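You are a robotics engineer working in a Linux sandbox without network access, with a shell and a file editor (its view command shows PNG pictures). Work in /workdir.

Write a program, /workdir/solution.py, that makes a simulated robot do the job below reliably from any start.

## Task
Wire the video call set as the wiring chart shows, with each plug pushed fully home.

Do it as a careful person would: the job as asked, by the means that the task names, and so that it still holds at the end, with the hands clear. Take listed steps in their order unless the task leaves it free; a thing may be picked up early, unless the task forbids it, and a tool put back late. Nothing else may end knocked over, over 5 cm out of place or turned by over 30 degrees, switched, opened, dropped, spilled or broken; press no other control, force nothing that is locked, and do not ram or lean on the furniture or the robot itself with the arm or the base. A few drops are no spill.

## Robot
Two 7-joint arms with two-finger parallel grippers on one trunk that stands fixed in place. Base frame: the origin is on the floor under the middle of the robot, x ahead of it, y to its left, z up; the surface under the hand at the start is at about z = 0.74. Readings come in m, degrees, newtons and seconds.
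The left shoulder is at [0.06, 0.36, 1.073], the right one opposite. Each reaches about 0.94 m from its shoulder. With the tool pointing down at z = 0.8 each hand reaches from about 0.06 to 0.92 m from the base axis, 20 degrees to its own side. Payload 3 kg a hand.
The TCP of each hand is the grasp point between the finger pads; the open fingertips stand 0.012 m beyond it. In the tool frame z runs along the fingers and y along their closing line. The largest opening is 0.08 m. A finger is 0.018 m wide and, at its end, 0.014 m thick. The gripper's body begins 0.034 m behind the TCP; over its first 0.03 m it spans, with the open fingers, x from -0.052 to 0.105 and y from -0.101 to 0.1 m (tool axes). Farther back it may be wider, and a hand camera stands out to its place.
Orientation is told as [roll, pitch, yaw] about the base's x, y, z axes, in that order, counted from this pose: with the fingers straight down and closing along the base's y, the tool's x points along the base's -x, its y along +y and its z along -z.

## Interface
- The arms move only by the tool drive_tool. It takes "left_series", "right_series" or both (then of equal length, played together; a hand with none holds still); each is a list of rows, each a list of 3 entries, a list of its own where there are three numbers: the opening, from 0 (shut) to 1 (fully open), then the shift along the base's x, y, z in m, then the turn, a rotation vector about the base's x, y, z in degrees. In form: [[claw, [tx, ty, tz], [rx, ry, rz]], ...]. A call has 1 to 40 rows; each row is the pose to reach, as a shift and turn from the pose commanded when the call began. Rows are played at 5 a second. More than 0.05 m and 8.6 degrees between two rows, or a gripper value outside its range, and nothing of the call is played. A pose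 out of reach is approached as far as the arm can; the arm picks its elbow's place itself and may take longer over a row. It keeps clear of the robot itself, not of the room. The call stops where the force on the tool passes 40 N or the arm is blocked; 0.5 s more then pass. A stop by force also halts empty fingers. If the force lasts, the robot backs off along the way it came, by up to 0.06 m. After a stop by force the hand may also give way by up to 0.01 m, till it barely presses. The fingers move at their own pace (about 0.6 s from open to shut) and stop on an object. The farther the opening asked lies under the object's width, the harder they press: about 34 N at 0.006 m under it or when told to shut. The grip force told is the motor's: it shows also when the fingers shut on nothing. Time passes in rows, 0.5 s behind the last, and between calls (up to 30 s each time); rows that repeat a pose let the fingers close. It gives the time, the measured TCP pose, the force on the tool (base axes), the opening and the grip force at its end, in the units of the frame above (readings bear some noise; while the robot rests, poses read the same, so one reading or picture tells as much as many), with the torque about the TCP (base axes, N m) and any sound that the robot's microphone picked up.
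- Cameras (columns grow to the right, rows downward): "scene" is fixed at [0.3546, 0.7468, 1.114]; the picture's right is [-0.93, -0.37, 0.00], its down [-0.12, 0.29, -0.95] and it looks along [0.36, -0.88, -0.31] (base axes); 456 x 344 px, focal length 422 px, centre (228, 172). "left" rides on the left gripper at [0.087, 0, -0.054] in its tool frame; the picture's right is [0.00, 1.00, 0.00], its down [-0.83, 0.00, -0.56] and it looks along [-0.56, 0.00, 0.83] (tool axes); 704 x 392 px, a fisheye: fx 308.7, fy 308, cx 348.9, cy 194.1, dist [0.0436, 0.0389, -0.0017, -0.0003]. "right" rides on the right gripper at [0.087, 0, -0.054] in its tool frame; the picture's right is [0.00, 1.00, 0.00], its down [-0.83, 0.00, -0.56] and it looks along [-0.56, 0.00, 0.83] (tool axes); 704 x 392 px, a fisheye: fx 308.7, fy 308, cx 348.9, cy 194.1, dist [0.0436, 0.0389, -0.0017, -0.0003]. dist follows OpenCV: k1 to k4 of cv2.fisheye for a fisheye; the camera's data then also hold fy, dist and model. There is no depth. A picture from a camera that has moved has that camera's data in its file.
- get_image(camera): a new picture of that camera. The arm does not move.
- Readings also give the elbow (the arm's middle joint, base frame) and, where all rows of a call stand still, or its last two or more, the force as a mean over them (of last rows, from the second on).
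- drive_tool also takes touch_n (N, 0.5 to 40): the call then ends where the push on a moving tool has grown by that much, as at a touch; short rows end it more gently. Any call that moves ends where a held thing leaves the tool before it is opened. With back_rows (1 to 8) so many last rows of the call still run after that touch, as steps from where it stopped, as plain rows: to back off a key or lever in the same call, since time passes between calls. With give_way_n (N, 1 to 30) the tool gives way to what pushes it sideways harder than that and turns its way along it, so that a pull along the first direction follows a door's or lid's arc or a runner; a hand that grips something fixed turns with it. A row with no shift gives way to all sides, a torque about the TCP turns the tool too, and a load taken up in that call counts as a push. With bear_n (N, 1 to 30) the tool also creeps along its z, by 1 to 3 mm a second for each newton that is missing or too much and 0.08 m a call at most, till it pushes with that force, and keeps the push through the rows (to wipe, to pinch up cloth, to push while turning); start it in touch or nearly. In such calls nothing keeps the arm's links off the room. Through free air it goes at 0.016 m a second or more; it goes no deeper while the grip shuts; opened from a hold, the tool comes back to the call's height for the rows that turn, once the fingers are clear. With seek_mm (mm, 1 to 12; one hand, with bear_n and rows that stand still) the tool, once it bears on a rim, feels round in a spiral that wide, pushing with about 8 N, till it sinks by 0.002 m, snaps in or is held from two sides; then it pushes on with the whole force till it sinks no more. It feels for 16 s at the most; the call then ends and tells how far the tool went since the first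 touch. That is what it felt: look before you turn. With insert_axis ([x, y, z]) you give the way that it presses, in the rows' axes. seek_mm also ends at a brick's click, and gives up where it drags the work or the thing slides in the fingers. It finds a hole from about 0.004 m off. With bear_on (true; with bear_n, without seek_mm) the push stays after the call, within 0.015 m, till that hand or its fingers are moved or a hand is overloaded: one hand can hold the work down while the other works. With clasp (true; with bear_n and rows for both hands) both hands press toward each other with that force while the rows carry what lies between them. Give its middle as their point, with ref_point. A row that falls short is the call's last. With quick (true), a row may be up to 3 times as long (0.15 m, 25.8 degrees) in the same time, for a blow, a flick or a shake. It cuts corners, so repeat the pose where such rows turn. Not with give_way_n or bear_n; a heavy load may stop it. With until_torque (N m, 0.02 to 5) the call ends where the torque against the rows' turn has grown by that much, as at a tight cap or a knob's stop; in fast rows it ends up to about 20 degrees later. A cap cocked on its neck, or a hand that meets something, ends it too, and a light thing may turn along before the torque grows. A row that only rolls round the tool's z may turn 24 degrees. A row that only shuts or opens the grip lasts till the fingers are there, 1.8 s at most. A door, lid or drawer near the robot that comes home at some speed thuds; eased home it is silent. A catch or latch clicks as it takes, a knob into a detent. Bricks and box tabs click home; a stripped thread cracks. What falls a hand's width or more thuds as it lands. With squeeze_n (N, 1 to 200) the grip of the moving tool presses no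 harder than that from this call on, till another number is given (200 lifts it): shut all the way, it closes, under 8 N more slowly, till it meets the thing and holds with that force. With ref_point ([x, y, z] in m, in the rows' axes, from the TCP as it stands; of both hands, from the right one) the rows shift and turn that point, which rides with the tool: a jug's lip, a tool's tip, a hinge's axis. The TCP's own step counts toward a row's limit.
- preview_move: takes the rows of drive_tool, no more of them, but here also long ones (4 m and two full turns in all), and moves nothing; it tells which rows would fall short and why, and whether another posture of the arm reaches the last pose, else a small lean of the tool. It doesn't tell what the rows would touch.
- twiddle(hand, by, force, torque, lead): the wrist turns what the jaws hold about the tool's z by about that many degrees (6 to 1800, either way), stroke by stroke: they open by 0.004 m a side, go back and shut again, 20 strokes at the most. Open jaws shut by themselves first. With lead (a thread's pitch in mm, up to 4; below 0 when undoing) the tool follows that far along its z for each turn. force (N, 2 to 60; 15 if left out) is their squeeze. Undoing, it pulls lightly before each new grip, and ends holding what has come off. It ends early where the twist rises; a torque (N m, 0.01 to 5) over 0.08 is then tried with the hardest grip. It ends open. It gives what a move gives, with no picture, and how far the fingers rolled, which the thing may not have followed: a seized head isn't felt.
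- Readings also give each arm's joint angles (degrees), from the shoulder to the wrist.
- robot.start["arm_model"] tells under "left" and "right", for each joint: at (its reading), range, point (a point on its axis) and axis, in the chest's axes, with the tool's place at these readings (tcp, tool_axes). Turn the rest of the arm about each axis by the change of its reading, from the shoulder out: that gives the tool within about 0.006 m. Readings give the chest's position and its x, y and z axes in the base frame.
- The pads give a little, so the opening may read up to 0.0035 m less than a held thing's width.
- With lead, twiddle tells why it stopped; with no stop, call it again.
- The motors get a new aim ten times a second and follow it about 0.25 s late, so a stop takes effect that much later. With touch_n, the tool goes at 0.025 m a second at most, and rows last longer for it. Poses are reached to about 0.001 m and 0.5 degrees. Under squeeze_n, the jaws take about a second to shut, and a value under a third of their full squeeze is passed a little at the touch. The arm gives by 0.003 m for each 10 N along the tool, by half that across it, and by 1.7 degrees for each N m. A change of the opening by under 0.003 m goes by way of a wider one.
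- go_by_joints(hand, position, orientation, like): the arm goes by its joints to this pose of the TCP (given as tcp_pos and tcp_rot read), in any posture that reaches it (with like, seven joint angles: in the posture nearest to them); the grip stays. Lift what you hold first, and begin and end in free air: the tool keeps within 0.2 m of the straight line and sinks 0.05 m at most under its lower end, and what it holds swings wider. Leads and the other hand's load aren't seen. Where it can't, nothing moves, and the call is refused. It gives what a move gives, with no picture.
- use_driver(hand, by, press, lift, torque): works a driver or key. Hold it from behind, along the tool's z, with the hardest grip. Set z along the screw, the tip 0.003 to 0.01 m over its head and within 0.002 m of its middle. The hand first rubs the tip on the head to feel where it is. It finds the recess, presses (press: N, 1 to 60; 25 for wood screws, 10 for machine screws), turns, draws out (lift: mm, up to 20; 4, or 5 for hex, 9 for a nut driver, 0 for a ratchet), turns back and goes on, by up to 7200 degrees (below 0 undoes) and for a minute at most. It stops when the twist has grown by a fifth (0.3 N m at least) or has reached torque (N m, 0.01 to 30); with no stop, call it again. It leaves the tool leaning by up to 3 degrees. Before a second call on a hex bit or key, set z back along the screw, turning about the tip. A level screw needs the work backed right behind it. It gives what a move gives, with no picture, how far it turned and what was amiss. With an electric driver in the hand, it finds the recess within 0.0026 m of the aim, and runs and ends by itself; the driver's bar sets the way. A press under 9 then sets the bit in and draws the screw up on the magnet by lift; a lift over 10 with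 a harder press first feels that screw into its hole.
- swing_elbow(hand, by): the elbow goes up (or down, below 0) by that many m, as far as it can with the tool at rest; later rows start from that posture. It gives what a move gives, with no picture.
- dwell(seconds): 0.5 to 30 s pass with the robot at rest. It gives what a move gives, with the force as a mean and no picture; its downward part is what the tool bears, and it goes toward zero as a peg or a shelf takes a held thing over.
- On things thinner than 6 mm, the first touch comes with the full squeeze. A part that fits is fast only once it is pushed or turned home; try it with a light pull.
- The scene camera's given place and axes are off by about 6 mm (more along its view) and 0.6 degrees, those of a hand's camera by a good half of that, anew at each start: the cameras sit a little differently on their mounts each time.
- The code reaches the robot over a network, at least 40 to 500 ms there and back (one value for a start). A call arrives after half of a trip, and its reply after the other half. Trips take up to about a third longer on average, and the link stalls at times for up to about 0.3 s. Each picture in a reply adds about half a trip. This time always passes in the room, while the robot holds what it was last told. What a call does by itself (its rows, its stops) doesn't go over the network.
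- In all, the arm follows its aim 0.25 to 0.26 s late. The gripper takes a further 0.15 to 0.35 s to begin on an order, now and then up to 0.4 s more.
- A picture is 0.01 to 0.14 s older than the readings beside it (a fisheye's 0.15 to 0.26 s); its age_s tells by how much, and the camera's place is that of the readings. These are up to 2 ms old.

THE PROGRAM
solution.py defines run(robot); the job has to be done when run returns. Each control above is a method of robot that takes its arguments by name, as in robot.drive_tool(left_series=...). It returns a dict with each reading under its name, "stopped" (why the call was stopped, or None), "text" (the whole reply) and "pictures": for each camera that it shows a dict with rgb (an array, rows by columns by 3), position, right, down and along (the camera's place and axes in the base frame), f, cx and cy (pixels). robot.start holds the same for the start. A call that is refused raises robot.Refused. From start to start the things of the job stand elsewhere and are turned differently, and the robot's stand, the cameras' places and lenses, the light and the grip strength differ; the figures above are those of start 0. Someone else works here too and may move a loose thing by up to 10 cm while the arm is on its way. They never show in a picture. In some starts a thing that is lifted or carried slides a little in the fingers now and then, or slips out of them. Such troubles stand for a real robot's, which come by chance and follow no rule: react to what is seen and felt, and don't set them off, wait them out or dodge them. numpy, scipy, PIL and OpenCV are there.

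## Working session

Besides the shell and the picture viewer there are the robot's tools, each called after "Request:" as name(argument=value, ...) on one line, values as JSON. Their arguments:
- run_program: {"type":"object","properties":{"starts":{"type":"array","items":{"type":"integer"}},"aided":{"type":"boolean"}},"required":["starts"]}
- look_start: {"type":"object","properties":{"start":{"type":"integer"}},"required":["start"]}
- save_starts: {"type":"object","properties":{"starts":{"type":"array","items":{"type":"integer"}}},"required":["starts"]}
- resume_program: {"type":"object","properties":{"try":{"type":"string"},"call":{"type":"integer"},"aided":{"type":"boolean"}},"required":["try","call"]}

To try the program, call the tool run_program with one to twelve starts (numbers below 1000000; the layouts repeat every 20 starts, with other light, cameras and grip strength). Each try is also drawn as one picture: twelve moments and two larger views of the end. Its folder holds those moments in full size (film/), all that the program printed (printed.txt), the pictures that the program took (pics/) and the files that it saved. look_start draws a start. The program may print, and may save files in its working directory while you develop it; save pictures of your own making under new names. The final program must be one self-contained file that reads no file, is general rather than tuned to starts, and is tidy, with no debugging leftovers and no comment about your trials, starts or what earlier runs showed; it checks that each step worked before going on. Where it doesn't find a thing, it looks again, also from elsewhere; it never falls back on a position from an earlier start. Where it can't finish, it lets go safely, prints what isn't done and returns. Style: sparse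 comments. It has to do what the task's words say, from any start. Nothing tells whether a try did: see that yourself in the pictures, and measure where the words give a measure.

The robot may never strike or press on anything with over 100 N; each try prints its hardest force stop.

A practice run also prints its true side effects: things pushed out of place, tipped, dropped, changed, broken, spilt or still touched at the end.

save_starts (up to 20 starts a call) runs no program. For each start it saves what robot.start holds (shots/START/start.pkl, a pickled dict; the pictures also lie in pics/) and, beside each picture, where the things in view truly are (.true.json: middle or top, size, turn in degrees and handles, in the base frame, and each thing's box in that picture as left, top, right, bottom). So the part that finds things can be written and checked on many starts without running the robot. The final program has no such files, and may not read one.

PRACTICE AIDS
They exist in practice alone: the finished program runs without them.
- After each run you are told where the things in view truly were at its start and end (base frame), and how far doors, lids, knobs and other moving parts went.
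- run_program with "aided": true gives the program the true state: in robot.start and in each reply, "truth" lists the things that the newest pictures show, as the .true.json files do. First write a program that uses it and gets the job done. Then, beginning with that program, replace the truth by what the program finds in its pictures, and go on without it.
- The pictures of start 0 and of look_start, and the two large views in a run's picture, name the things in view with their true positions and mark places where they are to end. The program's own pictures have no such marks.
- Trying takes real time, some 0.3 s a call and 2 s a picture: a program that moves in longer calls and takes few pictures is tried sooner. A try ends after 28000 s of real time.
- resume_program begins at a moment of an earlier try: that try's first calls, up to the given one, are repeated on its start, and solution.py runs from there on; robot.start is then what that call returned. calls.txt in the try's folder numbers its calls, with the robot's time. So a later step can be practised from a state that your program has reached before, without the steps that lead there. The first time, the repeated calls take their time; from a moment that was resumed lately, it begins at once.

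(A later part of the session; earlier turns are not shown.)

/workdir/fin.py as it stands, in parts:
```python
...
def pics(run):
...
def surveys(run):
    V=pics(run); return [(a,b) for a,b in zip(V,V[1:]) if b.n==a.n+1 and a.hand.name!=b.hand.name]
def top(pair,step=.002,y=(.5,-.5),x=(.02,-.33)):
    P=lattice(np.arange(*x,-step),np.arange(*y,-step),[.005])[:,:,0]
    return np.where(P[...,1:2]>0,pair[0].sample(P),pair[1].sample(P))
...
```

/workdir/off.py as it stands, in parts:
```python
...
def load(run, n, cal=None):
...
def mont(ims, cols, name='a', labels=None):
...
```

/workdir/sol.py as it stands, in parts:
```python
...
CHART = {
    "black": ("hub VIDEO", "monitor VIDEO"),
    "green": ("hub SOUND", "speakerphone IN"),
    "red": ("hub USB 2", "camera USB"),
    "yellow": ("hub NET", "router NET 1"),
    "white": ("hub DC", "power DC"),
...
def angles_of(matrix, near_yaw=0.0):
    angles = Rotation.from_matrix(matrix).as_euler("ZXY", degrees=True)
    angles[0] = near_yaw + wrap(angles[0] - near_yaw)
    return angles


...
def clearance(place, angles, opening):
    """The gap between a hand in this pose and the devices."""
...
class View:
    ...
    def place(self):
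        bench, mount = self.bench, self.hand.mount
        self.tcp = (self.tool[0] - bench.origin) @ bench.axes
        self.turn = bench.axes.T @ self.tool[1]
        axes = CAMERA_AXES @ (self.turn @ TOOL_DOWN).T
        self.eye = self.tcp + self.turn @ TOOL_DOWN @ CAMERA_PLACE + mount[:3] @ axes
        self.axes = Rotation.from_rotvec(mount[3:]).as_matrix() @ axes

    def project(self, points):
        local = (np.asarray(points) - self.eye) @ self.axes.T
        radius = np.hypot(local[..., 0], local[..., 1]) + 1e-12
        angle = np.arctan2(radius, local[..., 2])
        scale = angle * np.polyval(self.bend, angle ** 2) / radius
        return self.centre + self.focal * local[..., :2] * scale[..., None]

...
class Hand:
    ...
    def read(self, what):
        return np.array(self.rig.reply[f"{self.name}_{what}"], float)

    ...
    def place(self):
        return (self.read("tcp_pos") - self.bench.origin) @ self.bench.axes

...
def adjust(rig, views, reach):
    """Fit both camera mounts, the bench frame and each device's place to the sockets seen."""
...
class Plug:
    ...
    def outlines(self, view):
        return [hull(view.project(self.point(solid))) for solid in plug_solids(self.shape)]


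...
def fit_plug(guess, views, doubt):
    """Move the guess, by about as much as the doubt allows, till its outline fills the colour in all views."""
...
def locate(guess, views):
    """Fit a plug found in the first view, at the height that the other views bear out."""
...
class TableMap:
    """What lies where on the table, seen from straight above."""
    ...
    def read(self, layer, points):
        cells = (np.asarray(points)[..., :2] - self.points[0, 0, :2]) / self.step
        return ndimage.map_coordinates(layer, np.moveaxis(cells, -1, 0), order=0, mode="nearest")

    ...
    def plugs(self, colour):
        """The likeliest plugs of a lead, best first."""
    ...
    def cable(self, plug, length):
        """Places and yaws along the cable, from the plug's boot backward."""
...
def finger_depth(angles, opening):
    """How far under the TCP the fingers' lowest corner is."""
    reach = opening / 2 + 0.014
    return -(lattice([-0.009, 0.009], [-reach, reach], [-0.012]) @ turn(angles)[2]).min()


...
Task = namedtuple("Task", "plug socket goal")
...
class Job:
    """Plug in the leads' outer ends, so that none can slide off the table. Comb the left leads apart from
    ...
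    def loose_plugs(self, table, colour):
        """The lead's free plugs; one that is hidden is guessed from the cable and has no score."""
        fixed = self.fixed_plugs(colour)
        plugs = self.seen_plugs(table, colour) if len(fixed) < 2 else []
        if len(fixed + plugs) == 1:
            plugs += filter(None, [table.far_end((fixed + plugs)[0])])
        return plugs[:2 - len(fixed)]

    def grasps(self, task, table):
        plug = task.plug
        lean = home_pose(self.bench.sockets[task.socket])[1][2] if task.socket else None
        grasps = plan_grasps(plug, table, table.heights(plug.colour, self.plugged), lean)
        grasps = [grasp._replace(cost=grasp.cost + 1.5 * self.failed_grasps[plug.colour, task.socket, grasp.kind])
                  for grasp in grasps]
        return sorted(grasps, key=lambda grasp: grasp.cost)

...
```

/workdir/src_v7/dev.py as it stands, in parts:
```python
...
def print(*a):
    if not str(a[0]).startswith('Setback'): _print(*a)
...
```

View /workdir/v/a.png

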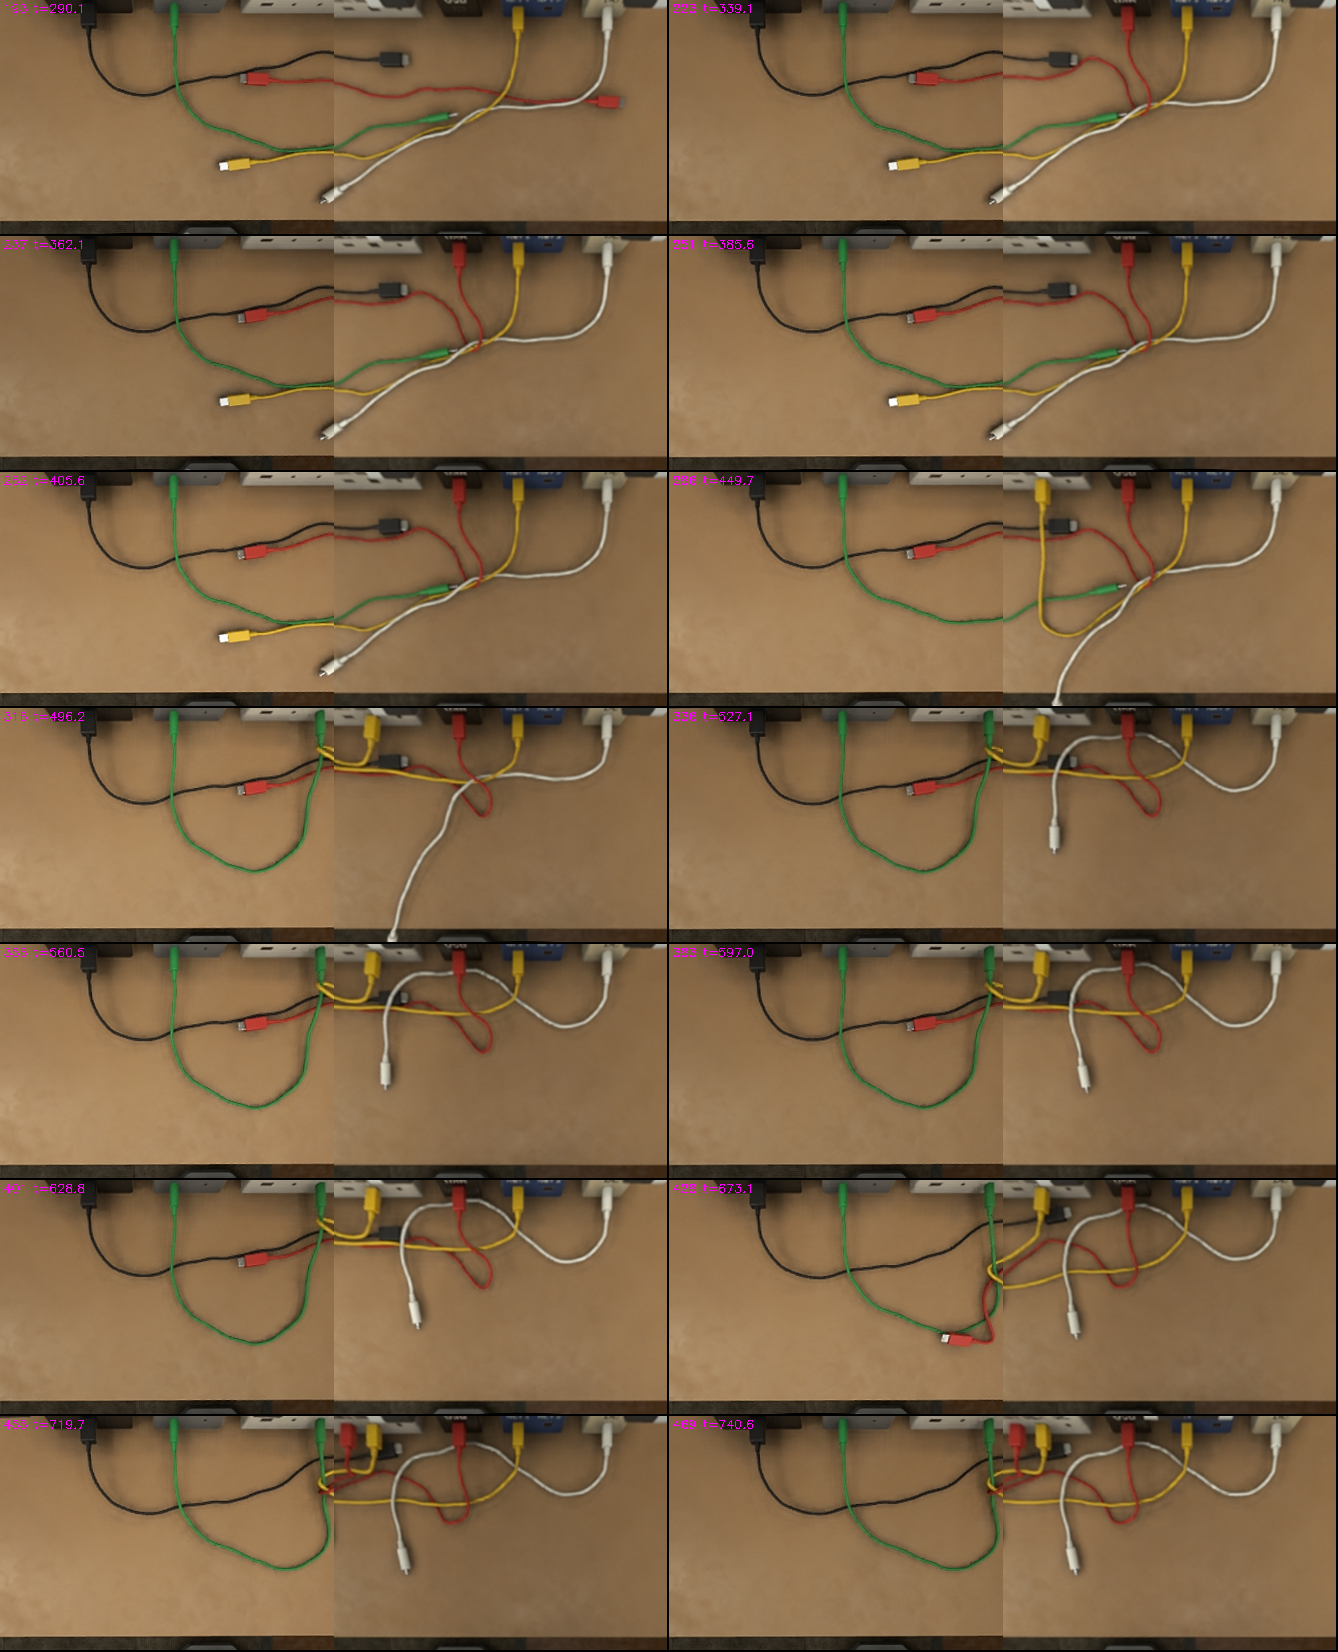

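```bash
cd /workdir && cat > k4.py <<'EOF'
from fin import *
import sys
st=pickle.load(open('shots/0/start.pkl','rb'))
S=surveys('029_start102'); print([(s[0].n,s[0].t) for s in S if s[0].t>400])
job=Job(types.SimpleNamespace(start=st)); job.bench=S[0][0].bench
outer={o for _,o in CHART.values()}; ims=[]
for t,extra in ((449,['hub NET']),(527,['hub NET','hub SOUND']),(673,['hub NET','hub SOUND']),(719,['hub NET','hub SOUND','hub USB 2']),(900,['hub NET','hub SOUND','hub USB 2']),(1200,['hub NET','hub SOUND','hub USB 2','hub DC'])):
    s=min(S,key=lambda s:abs(s[0].t-t)); T=TableMap(list(s)); job.plugged=outer|set(extra)
    im=np.ascontiguousarray(top(s,.001,(.42,-.22),(.02,-.25)).astype(np.uint8)); px=lambda p:(int((.42-p[1])*1000),int((.02-p[0])*1000))
    for p in job.loose_plugs(T,'black'):
        G=job.grasps(Task(p,'hub VIDEO',None),T); tr=T.cable(p,.3)
        print(s[0].t,p.place,round(p.yaw),round(p.score,2),'trace',len(tr),[(g.kind,round(g.cost,1),g.place[:2].round(3)) for g in G[:2]])
        cv2.circle(im,px(p.place),6,(0,255,255),1)
        for q,_ in tr: cv2.circle(im,px(q),1,(255,0,255),-1)
        for g in G[:1]: cv2.circle(im,px(g.place),8,(0,0,255),2)
    ims.append(im)
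mont(ims,2)
EOF
python3 k4.py
```

```text
[(262, 405.6), (286, 449.7), (316, 496.2), (336, 527.1), (356, 560.5), (383, 597.0), (401, 628.8), (428, 673.1), (455, 719.7), (469, 740.6), (482, 762.1), (496, 782.1), (509, 803.0), (532, 837.0), (545, 858.1), (569, 893.6), (583, 913.2), (599, 943.9), (613, 964.5), (634, 997.6), (662, 1050.7), (676, 1070.8), (689, 1090.3), (702, 1109.8), (716, 1129.3), (729, 1149.0), (742, 1169.4), (756, 1190.6), (769, 1211.2), (782, 1231.5), (796, 1251.7), (809, 1270.9), (822, 1291.5), (835, 1312.8), (839, 1315.9), (842, 1319.8), (948, 1630.5), (951, 1633.9), (954, 1637.9)]
449.7 [-0.0605 -0.0855  0.006 ] -90 0.94 trace 60 [('body', np.float64(5.9), array([-0.061, -0.083])), ('body', np.float64(5.9), array([-0.061, -0.083]))]
527.1 [-0.059  -0.0855  0.006 ] -90 0.7 trace 16 []
673.1 [-0.0275 -0.0825  0.006 ] 180 0.82 trace 0 []
719.7 [-0.0275 -0.0825  0.006 ] 180 0.81 trace 0 []
893.6 [-0.0275 -0.0825  0.006 ] 180 0.83 trace 0 []
1190.6 [-0.0275 -0.081   0.006 ] 180 0.81 trace 0 []
```

View /workdir/v/a.png

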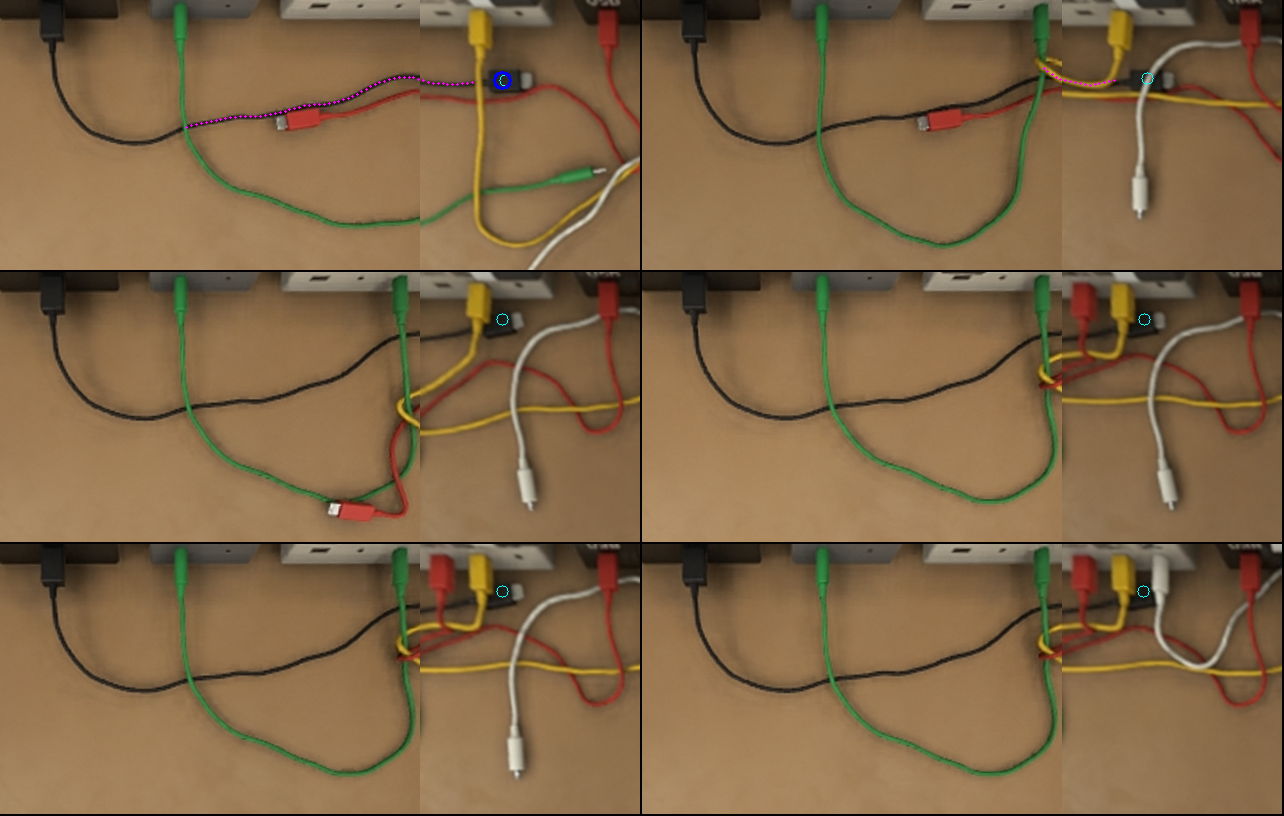

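```bash
cd /workdir && python3 - <<'EOF'
from fin import *
S=[s for s in surveys('029_start100') if s[0].t>40]
mont([top(s,.0025) for s in S],4,labels=[f'{s[0].n} t={s[0].t}' for s in S])
EOF
```

```text
(no output)
```

View /workdir/v/a.png

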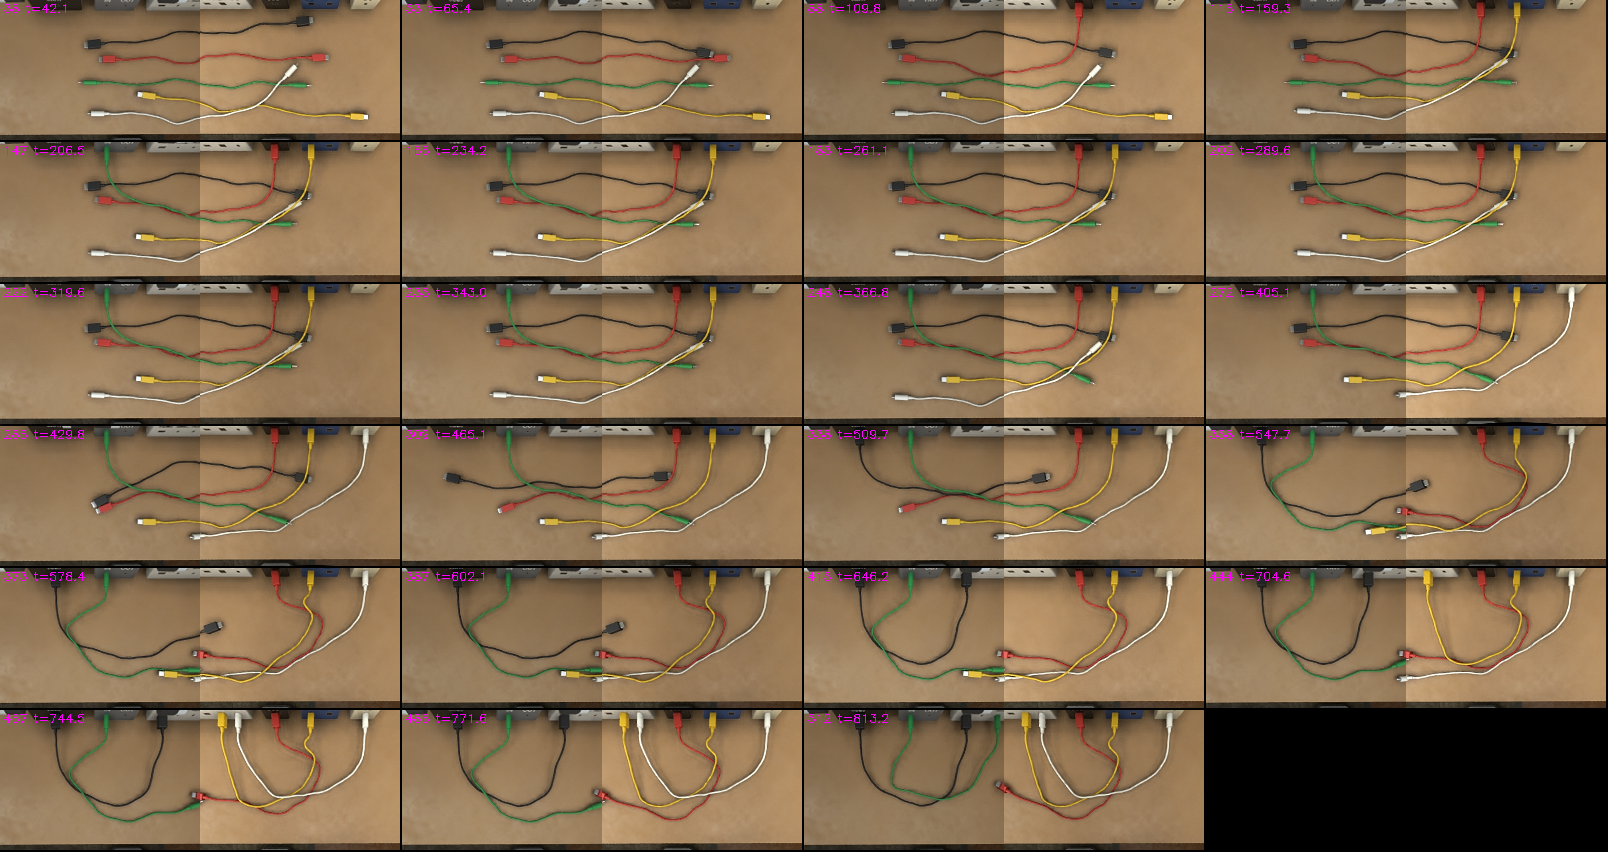

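```bash
cd /workdir && cat > k5.py <<'EOF'
from fin import *
import sys
V=pics('029_start100')
rig=types.SimpleNamespace(bench=V[0].bench,left=types.SimpleNamespace(mount=np.zeros(6),name='left'),right=types.SimpleNamespace(mount=np.zeros(6),name='right'))
for v in V: v.hand=getattr(rig,v.hand.name)
adjust(rig,V[2:16],.012); print(adjust(rig,V[2:16],.004)[0],rig.bench.origin,rig.left.mount)
for v in V: v.place()
W=[v for v in V if 205<v.t<345]
print([(v.n,v.hand.name[0],v.t,v.tcp.round(2).tolist()) for v in W if v.tcp[2]<.2])
ims=[]
for i,v in enumerate(W):
    if v.tcp[2]<.09 and v.hand.name=='left':
        views=[W[i-1],W[i-2]]; T=TableMap(views[:1]); g=min(T.plugs('black'),key=lambda p:np.linalg.norm(p.place-v.tcp))
        p=locate(g,views); v.tool=(*v.tool[:2],.03); e=fit_plug(p,views+[v],[0.003,0.003,0.002,5,4,4])
        print(v.t,p.place,round(p.score,2),e.place,angles_of(e.axes).round(),round(e.score,2),angles_of(v.turn).round())
        for w in views+[v]:
            im=w.rgb.astype(np.uint8).copy(); c=w.project(e.place).astype(int); r=60 if w is v else 45
            im=cv2.resize(im,None,fx=4,fy=4,interpolation=cv2.INTER_CUBIC); cv2.polylines(im,[((o+.5)*4).astype(int) for o in e.outlines(w)],True,(0,255,255),1)
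            ims.append(cv2.resize(im[max(c[1]-r,0)*4:(c[1]+r)*4,max(c[0]-r,0)*4:(c[0]+r)*4],(260,260),interpolation=cv2.INTER_AREA))
mont(ims,6)
EOF
python3 k5.py; awk '$2>215 && $2<236' runs/029_start100/calls.txt | tr '\n' ';'
```

```text
0.1378801548211186 [0.7979 0.0075 0.7402] [0.0033 0.0037 0.0053 0.0005 0.0076 0.0005]
[(153, 'l', 214.5, [-0.06, 0.33, 0.12]), (155, 'l', 215.9, [-0.06, 0.27, 0.12]), (159, 'l', 222.3, [-0.08, 0.27, 0.07]), (171, 'l', 241.6, [-0.05, 0.33, 0.12]), (173, 'l', 243.1, [-0.05, 0.26, 0.12]), (177, 'l', 249.4, [-0.09, 0.27, 0.06]), (189, 'l', 269.9, [-0.05, 0.33, 0.12]), (191, 'l', 271.2, [-0.06, 0.27, 0.12]), (194, 'l', 277.2, [-0.09, 0.27, 0.07]), (208, 'l', 298.7, [-0.05, 0.33, 0.12]), (210, 'l', 300.1, [-0.05, 0.27, 0.12]), (213, 'l', 306.2, [-0.09, 0.27, 0.06]), (226, 'r', 328.1, [-0.06, -0.35, 0.12]), (229, 'r', 329.5, [-0.06, -0.3, 0.12])]
222.3 [-0.0845  0.2676  0.005 ] 0.92 [-0.0839  0.2669  0.0042] [95. -1.  4.] 0.91 [-84.   2.  -0.]
249.4 [-0.0839  0.267   0.0042] 0.91 [-0.0838  0.2666  0.0042] [95. -6.  3.] 0.92 [-85.   4.  -0.]
277.2 [-0.0849  0.2678  0.0059] 0.92 [-0.0842  0.2671  0.0048] [95.  1.  4.] 0.89 [-84.   2.   0.]
306.2 [-0.0847  0.2678  0.0054] 0.92 [-0.0844  0.2672  0.0049] [95.  1.  5.] 0.9 [-85.   4.   0.]
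127 215.8 s drive_tool;128 215.9 s get_image;129 218.6 s preview_move;130 222.2 s drive_tool;131 222.3 s get_image;132 224.4 s drive_tool;133 226.5 s drive_tool;134 228.1 s drive_tool;135 229.9 s drive_tool;136 234.1 s drive_tool;137 234.2 s get_image;138 234.3 s get_image;
```

View /workdir/v/a.png

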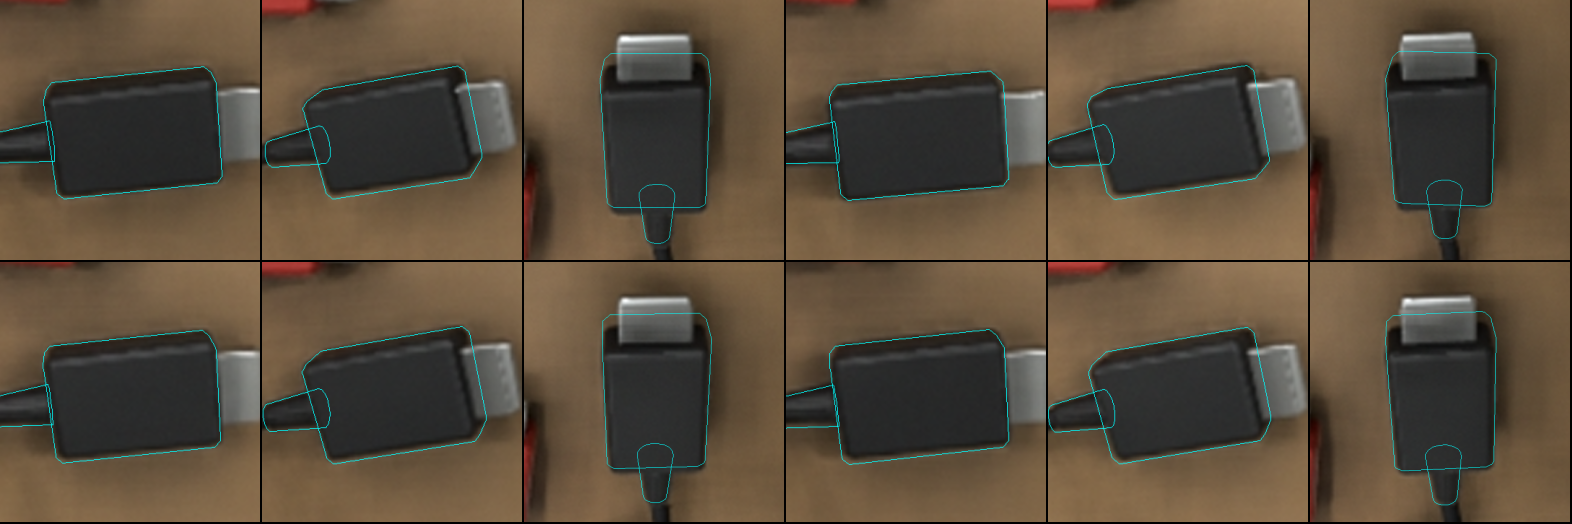

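```bash
cd /workdir && cat > k6.py <<'EOF'
import glob,re,numpy as np,sol as S
v=lambda t:np.array([float(x) for x in t.replace(',',' ').split()])
rows=[]
for f in sorted(glob.glob('runs/02[358]_*/log.txt')):
    for t in open(f).read().split('\nGRASP ')[1:]:
        t=t.split('\nTASK')[0]
        m=re.search(r"\. \S+ \w \[(.*?)\] \[(.*?)\] err \[(.*?)\] F \[(.*?)\] gap (\S+) J .*?\{'touch_n': 4\}(.*)",t)
        if not m: continue
        p,a,e=v(m[1]),v(m[2]),v(m[3]); met='met something beside the' in t.split('\n  gap')[0]
        rows.append((f[5:16],t.split()[1],p,a,e[2],S.clearance(p,a,float(m[5])),p[2]-S.finger_depth(a,float(m[5])),'stopped' in m[6],met,v(m[4])))
print(len(rows),'stopped',sum(r[7] for r in rows),'met',sum(r[8] for r in rows))
for r in sorted(rows,key=lambda r:r[5]):
    if r[8] or r[5]<.007: print(r[0],r[1][:4],(r[2]*1e3).round(),r[3].round(),'dz',r[4],'clear',round(r[5]*1e3,1),'tip',round(r[6]*1e3,1),'STOP'*r[7],'MET'*r[8],r[9].round())
EOF
python3 k6.py
```

```text
526 stopped 90 met 30
023_start44 inse [-90. 375.  17.] [102.  -4. -12.] dz -1.0 clear 0.8 tip 1.9   [0. 0. 0.]
025_start77 body [-47. 420.  16.] [-84.   6.  -0.] dz 0.4 clear 1.3 tip 1.3   [-0.  0.  0.]
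023_start50 inse [-102.  -17.   16.] [ 78.   0. -12.] dz 0.1 clear 1.3 tip 2.1   [-1.  1. -0.]
028_start88 body [-35. -50.  16.] [110.  -8.   0.] dz -0.0 clear 1.3 tip 0.7 STOP  [-0.  1.  1.]
023_start44 body [ -39. -237.   16.] [71. -6. -0.] dz -0.5 clear 1.5 tip 1.2   [-1.  0.  1.]
028_start80 cabl [ -70. -253.   13.] [-32.   0.   0.] dz -0.1 clear 1.6 tip 0.6   [ 0.  0. -1.]
028_start91 body [-50. 306.  16.] [-94.   4.   0.] dz -0.7 clear 1.7 tip 2.0   [1. 0. 0.]
028_start85 body [-29. 265.  17.] [-30.   6.   0.] dz -0.5 clear 1.7 tip 2.3   [ 0. -1.  0.]
025_start68 body [-47. 329.  17.] [-89.   4.  -0.] dz 0.0 clear 1.8 tip 2.7 STOP  [-0.  1. -1.]
028_start82 inse [-63. 440.  17.] [ 80.  -6. -12.] dz 0.1 clear 1.8 tip 0.9   [-1.  0. -1.]
023_start55 body [-55.  78.  16.] [-89.   4.   0.] dz -0.9 clear 1.8 tip 1.9   [1. 0. 1.]
028_start98 cabl [-103.  260.   13.] [-104.   -0.    0.] dz 0.3 clear 1.8 tip 1.0   [-0. -0.  0.]
028_start96 inse [-96. -21.  16.] [-63.   0. -12.] dz 0.9 clear 1.8 tip 2.2   [ 0. -0.  0.]
028_start98 body [-41. -92.  17.] [102.  -6.  -0.] dz 1.1 clear 1.9 tip 2.0   [ 0.  0. -0.]
023_start55 body [-46. 234.  18.] [-92.   6.   0.] dz 0.6 clear 1.9 tip 3.4   [ 0. -1.  0.]
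023_start54 inse [-63. 273.  17.] [ 88.  -6. -12.] dz -0.0 clear 1.9 tip 0.7   [ 1.  0. -0.]
023_start45 inse [-79. 419.  16.] [ 92.  -6. -12.] dz -0.5 clear 2.0 tip 0.2   [ 0. -0. -0.]
028_start95 inse [-99.  33.  16.] [120.  -4. -12.] dz -0.1 clear 2.0 tip 0.7   [0. 1. 1.]
028_start85 body [ -46. -380.   17.] [95. -4. -0.] dz -0.6 clear 2.1 tip 3.3   [ 0. -0.  1.]
025_start72 inse [ -69. -264.   18.] [-85.   6. -12.] dz 0.4 clear 2.1 tip 1.2   [ 1. -0.  1.]
023_start51 body [-51. 306.  17.] [-94.   4.   0.] dz -0.2 clear 2.1 tip 2.6   [-0. -2. -1.]
023_start45 body [-45. -60.  16.] [96. -5.  0.] dz -0.4 clear 2.2 tip 2.3   [0. 0. 1.]
028_start85 body [-45. -61.  16.] [96. -5.  0.] dz 0.3 clear 2.2 tip 2.3   [0. 0. 0.]
023_start55 body [ -52. -339.   17.] [106.  -4.   0.] dz -0.2 clear 2.2 tip 2.5   [-0.  0. -0.]
028_start98 body [ -84. -339.   14.] [94. -4.  0.] dz -0.2 clear 2.2 tip 0.7 STOP  [1. 0. 1.]
023_start43 inse [-73. 405.  18.] [ 80.  -5. -12.] dz 0.1 clear 2.2 tip 1.8   [ 1.  0. -1.]
028_start83 inse [-73. 403.  18.] [ 80.  -5. -12.] dz 0.3 clear 2.3 tip 2.3   [-0. -0. -0.]
025_start64 body [ -38. -314.   19.] [-53.   4.  -0.] dz 1.2 clear 2.3 tip 4.9   [ 0. -0. -1.]
028_start98 body [-54. 351.  16.] [-88.   4.   0.] dz -0.3 clear 2.3 tip 2.5   [-0.  0.  2.]
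028_start95 body [ -74. -440.   15.] [84. -4.  0.] dz -0.6 clear 2.3 tip 1.2   [-0. -0. -0.]
023_start50 body [ -43. -409.   17.] [89. -4.  0.] dz -0.2 clear 2.4 tip 3.6   [-0. -0.  0.]
028_start95 body [-44. 229.  16.] [-93.   6.   0.] dz -0.1 clear 2.4 tip 0.7   [0. 0. 1.]
028_start90 inse [-104.  377.   14.] [ 93.   0. -12.] dz -0.4 clear 2.4 tip 0.3   [-1.  0. -0.]
028_start90 body [ -42. -409.   17.] [89. -4. -0.] dz -0.4 clear 2.4 tip 3.4   [0. 1. 0.]
025_start69 body [-42. 227.  17.] [-100.    5.    0.] dz -0.2 clear 2.4 tip 2.6   [-0.  0.  0.]
025_start72 inse [-74. 436.  17.] [ 92.  -6. -12.] dz -0.1 clear 2.5 tip 0.8   [ 1. -1.  1.]
028_start85 body [-98. 319.  17.] [-98.   2.   0.] dz -0.0 clear 2.5 tip 3.7   [-0.  0. -0.]
025_start72 inse [-89. -27.  18.] [-60.   0. -12.] dz 0.1 clear 2.5 tip 3.9   [ 0. -0.  1.]
025_start74 inse [-62. 272.  18.] [ 88.  -6. -12.] dz 0.1 clear 2.6 tip 1.9   [-0. -0.  0.]
025_start78 inse [-95. 342.  16.] [ 83.  -5. -12.] dz 0.0 clear 2.6 tip 0.8   [0. 0. 0.]
028_start85 inse [-81. 423.  16.] [ 92.  -6. -12.] dz -0.4 clear 2.6 tip 0.4 STOP  [-0.  0.  1.]
028_start89 body [-41. 227.  18.] [-100.    4.    0.] dz 0.4 clear 2.7 tip 4.2   [-1.  0. -0.]
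028_start88 body [-48. 326.  16.] [-89.   6.   0.] dz 0.0 clear 2.7 tip 0.9   [-1.  1.  2.]
025_start68 body [-44. -42.  17.] [-65.   5.   0.] dz 0.2 clear 2.7 tip 3.1   [-0. -1. -1.]
023_start55 body [ -60. -374.   17.] [87. -4.  0.] dz 0.1 clear 2.7 tip 2.8   [-0.  1.  0.]
028_start96 inse [-62. 336.  18.] [ 89.  -6. -12.] dz -0.0 clear 2.8 tip 1.7   [-0. -0. -0.]
023_start45 inse [-98. 310.  15.] [ 83.  -2. -12.] dz -0.4 clear 2.8 tip 0.3   [ 0. -0. -0.]
023_start42 inse [-59. 319.  19.] [ 91.  -6. -12.] dz 0.7 clear 2.9 tip 2.4   [-0.  1.  0.]
023_start42 body [-61. 443.  16.] [-101.    4.    0.] dz -0.2 clear 2.9 tip 2.6   [-0. -0. -0.]
023_start44 inse [-99. -16.  15.] [-67.  -0. -12.] dz 0.3 clear 3.0 tip 1.0   [-0.  0.  2.]
023_start49 body [-42. 227.  18.] [-101.    4.   -0.] dz 0.7 clear 3.0 tip 4.3   [-0.  1. -1.]
023_start56 body [ -80. -448.   15.] [95. -4. -0.] dz 0.4 clear 3.0 tip 1.2   [ 1. -1.  0.]
023_start56 inse [-63. 336.  19.] [ 89.  -6. -12.] dz 0.5 clear 3.0 tip 2.3   [1. 1. 1.]
025_start64 body [-96. 294.  18.] [-93.   2.   0.] dz 0.5 clear 3.1 tip 4.8   [-0. -1.  1.]
023_start44 inse [ -89. -338.   18.] [-76.   6. -18.] dz 0.3 clear 3.1 tip 1.1 STOP  [-0. -0.  1.]
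025_start77 body [ -46. -294.   18.] [89. -4.  0.] dz 0.4 clear 3.1 tip 4.3   [-0.  0.  1.]
025_start61 inse [-96. 414.  18.] [ 90.  -4. -12.] dz -0.1 clear 3.1 tip 2.6   [-0.  0.  0.]
028_start85 body [-44. -16.  18.] [65. -5. -0.] dz 0.5 clear 3.2 tip 3.3   [-0. -1.  2.]
028_start82 inse [-61. 319.  19.] [ 90.  -6. -12.] dz 0.6 clear 3.2 tip 2.3   [ 0. -0.  0.]
023_start45 body [ -46. -380.   18.] [96. -4. -0.] dz 0.4 clear 3.2 tip 4.0   [-1. -0.  0.]
023_start54 body [ -88. -185.   15.] [102.  -4.   0.] dz 0.8 clear 3.3 tip 1.5   [ 0. -1. -0.]
023_start50 inse [-104.  378.   14.] [ 91.   0. -12.] dz 0.0 clear 3.3 tip 0.7   [-1.  0. -0.]
025_start78 body [-55. 349.  18.] [-88.   4.   0.] dz 0.7 clear 3.3 tip 3.4   [-1.  0.  0.]
028_start99 inse [-90. 281.  19.] [ 91.  -4. -12.] dz 1.0 clear 3.4 tip 3.8   [-1. -1.  0.]
023_start56 inse [-92. -29.  18.] [-64.   0. -12.] dz 0.9 clear 3.4 tip 4.7   [-1.  0. -0.]
025_start67 inse [ -95. -326.   18.] [-88.   6. -18.] dz 0.5 clear 3.5 tip 1.3   [ 0. -1.  1.]
028_start89 inse [-100.  280.   16.] [ 87.  -4. -12.] dz -0.4 clear 3.9 tip 0.4   [-0.  1. -0.]
028_start91 inse [-84. 402.  18.] [ 90.  -6. -12.] dz 0.7 clear 3.9 tip 1.4   [ 1. -0. -0.]
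028_start89 inse [-56. 136.  24.] [ 74.  -2. -12.] dz 0.8 clear 4.1 tip 9.5   [0. 0. 2.]
025_start61 body [  -8. -477.   14.] [92.  0. -0.] dz 1.2 clear 4.1 tip 2.0   [ 0.  1. -0.]
028_start82 inse [-72. -17.  19.] [-55.   0. -12.] dz 1.2 clear 4.1 tip 5.1   [-1. -0.  2.]
028_start89 body [-105.  282.   20.] [-87.   0.  -0.] dz 3.4 clear 4.1 tip 7.7 STOP  [0. 1. 1.]
028_start83 cabl [-105. -311.   13.] [86.  0.  0.] dz -0.0 clear 4.3 tip 0.8   [-0. -0.  1.]
023_start51 inse [-85. 402.  18.] [ 90.  -6. -12.] dz 1.3 clear 4.3 tip 2.2   [ 1. -1.  0.]
025_start78 body [ -84. -340.   17.] [93. -4.  0.] dz 2.2 clear 4.6 tip 2.9   [-0.  0.  0.]
023_start42 inse [-78. -11.  18.] [-60.   2. -12.] dz 2.3 clear 4.8 tip 3.0   [1. 0. 1.]
028_start83 cabl [-77. 316.  13.] [-35.  -0.  -0.] dz -0.0 clear 4.8 tip 0.8   [-1. -0. -0.]
028_start80 inse [-105.  368.   14.] [ 78.  -0. -12.] dz -0.5 clear 5.3 tip 0.2   [ 0. -0.  0.]
023_start49 inse [-107.  278.   22.] [ 92.   0. -12.] dz 4.2 clear 6.2 tip 8.5 STOP MET [-1.  0.  0.]
028_start80 body [-84. 270.  22.] [-86.   2.  -0.] dz 4.5 clear 6.5 tip 8.9 STOP MET [1. 0. 0.]
028_start80 body [-85. 269.  22.] [-85.   2.  -0.] dz 4.3 clear 6.5 tip 8.7 STOP MET [-0.  0.  0.]
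023_start45 cabl [-107. -354.   12.] [88.  0.  0.] dz -0.4 clear 6.7 tip 0.4   [ 0.  1. -0.]
023_start40 inse [-107.  373.   15.] [ 82.  -0. -12.] dz 0.5 clear 6.7 tip 1.2   [-0.  0. -0.]
025_start69 body [-107.  284.   20.] [-89.   0.   0.] dz 7.5 clear 6.8 tip 8.3 STOP  [-0.  1.  1.]
023_start43 cabl [-108.  -29.   16.] [95.  0.  0.] dz 3.3 clear 6.9 tip 4.1 STOP MET [ 1. -0.  1.]
028_start85 inse [-95. 167.  14.] [ 56.  -0. -12.] dz -0.4 clear 6.9 tip 0.3   [-0.  0.  1.]
023_start43 cabl [-108.  -30.   16.] [94. -0.  0.] dz 3.4 clear 7.1 tip 4.2 STOP MET [ 0. -1.  1.]
025_start69 inse [-108.  276.   26.] [ 91.  -0. -12.] dz 7.9 clear 7.1 tip 12.3 STOP MET [-0.  0.  0.]
023_start40 body [-83. 270.  25.] [-85.   2.  -0.] dz 7.7 clear 9.5 tip 12.2 STOP MET [-1.  0. -0.]
023_start40 body [-86. 270.  25.] [-85.   2.   0.] dz 7.7 clear 9.7 tip 12.1 STOP MET [-0. -0.  1.]
023_start40 body [-85. 268.  25.] [-86.   2.   0.] dz 8.0 clear 9.8 tip 12.4 STOP MET [0. 1. 1.]
028_start80 body [-85. 268.  26.] [-85.   2.  -0.] dz 8.1 clear 10.0 tip 12.5 STOP MET [0. 0. 1.]
025_start69 inse [-54. 136.  34.] [ 72.  -2. -12.] dz 11.1 clear 13.5 tip 19.8 STOP MET [0. 0. 0.]
025_start69 body [-52. 138.  37.] [-114.    4.    0.] dz 19.9 clear 13.9 tip 23.4 STOP MET [ 0. -1.  1.]
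028_start80 cabl [-139.  209.   16.] [-62.  -0.   0.] dz 3.1 clear 36.4 tip 3.8 STOP MET [0. 0. 1.]
028_start80 cabl [-151. -167.   17.] [-43.   0.   0.] dz 3.9 clear 60.2 tip 4.6 STOP MET [0. 0. 2.]
023_start45 inse [-165.  -61.   20.] [-97.   0. -12.] dz 2.5 clear 60.2 tip 6.9 STOP MET [-0.  0.  1.]
025_start78 inse [-166.   20.   20.] [ 81.  -0. -12.] dz 2.5 clear 64.7 tip 6.8 STOP MET [ 1. -0.  2.]
028_start98 cabl [-190.   18.   17.] [53.  0.  0.] dz 3.9 clear 91.9 tip 4.7 STOP MET [0. 0. 1.]
025_start64 cabl [-200. -150.   16.] [84. -0. -0.] dz 3.3 clear 97.5 tip 4.0 STOP MET [-0.  0.  2.]
025_start64 cabl [-202. -160.   16.] [88. -0.  0.] dz 3.5 clear 101.6 tip 4.3 STOP MET [ 1. -0.  2.]
028_start98 cabl [-210.   24.   17.] [-98.   0.   0.] dz 4.0 clear 106.8 tip 4.8 STOP MET [-0.  0.  2.]
028_start98 cabl [-213.   23.   17.] [-97.  -0.  -0.] dz 4.1 clear 109.6 tip 4.8 STOP MET [-1. -0.  2.]
023_start43 cabl [-214.  115.   16.] [-60.   0.   0.] dz 3.6 clear 112.7 tip 4.4 STOP MET [ 2. -0.  2.]
028_start89 inse [-177.   32.   21.] [ 22.  -0. -12.] dz 3.1 clear 122.5 tip 7.4 STOP MET [-1. -1.  4.]
025_start74 inse [-236.   48.   22.] [ 96.   0. -12.] dz 3.6 clear 131.9 tip 8.0 STOP MET [-1.  1. -0.]
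025_start74 inse [-238.   49.   21.] [ 95.  -0. -12.] dz 2.9 clear 135.0 tip 7.2 STOP MET [ 1. -0. -0.]
028_start80 inse [-245.   44.   22.] [ 97.   0. -12.] dz 4.2 clear 140.4 tip 8.6 STOP MET [ 1.  0. -0.]
028_start80 inse [-245.   45.   22.] [ 95.   0. -12.] dz 4.1 clear 141.3 tip 8.5 STOP MET [ 0. -2. -0.]
023_start44 inse [-252.  -87.   20.] [ 76.   0. -12.] dz 2.5 clear 150.7 tip 6.8 STOP MET [ 0. -1. -0.]
028_start99 body [-260.  -44.   20.] [-79.  -0.   0.] dz 3.6 clear 156.1 tip 7.9 STOP MET [ 0. -0.  1.]
028_start99 body [-280.  -14.   20.] [-85.   0.   0.] dz 3.6 clear 177.5 tip 8.0 STOP MET [ 0. -1.  2.]
```

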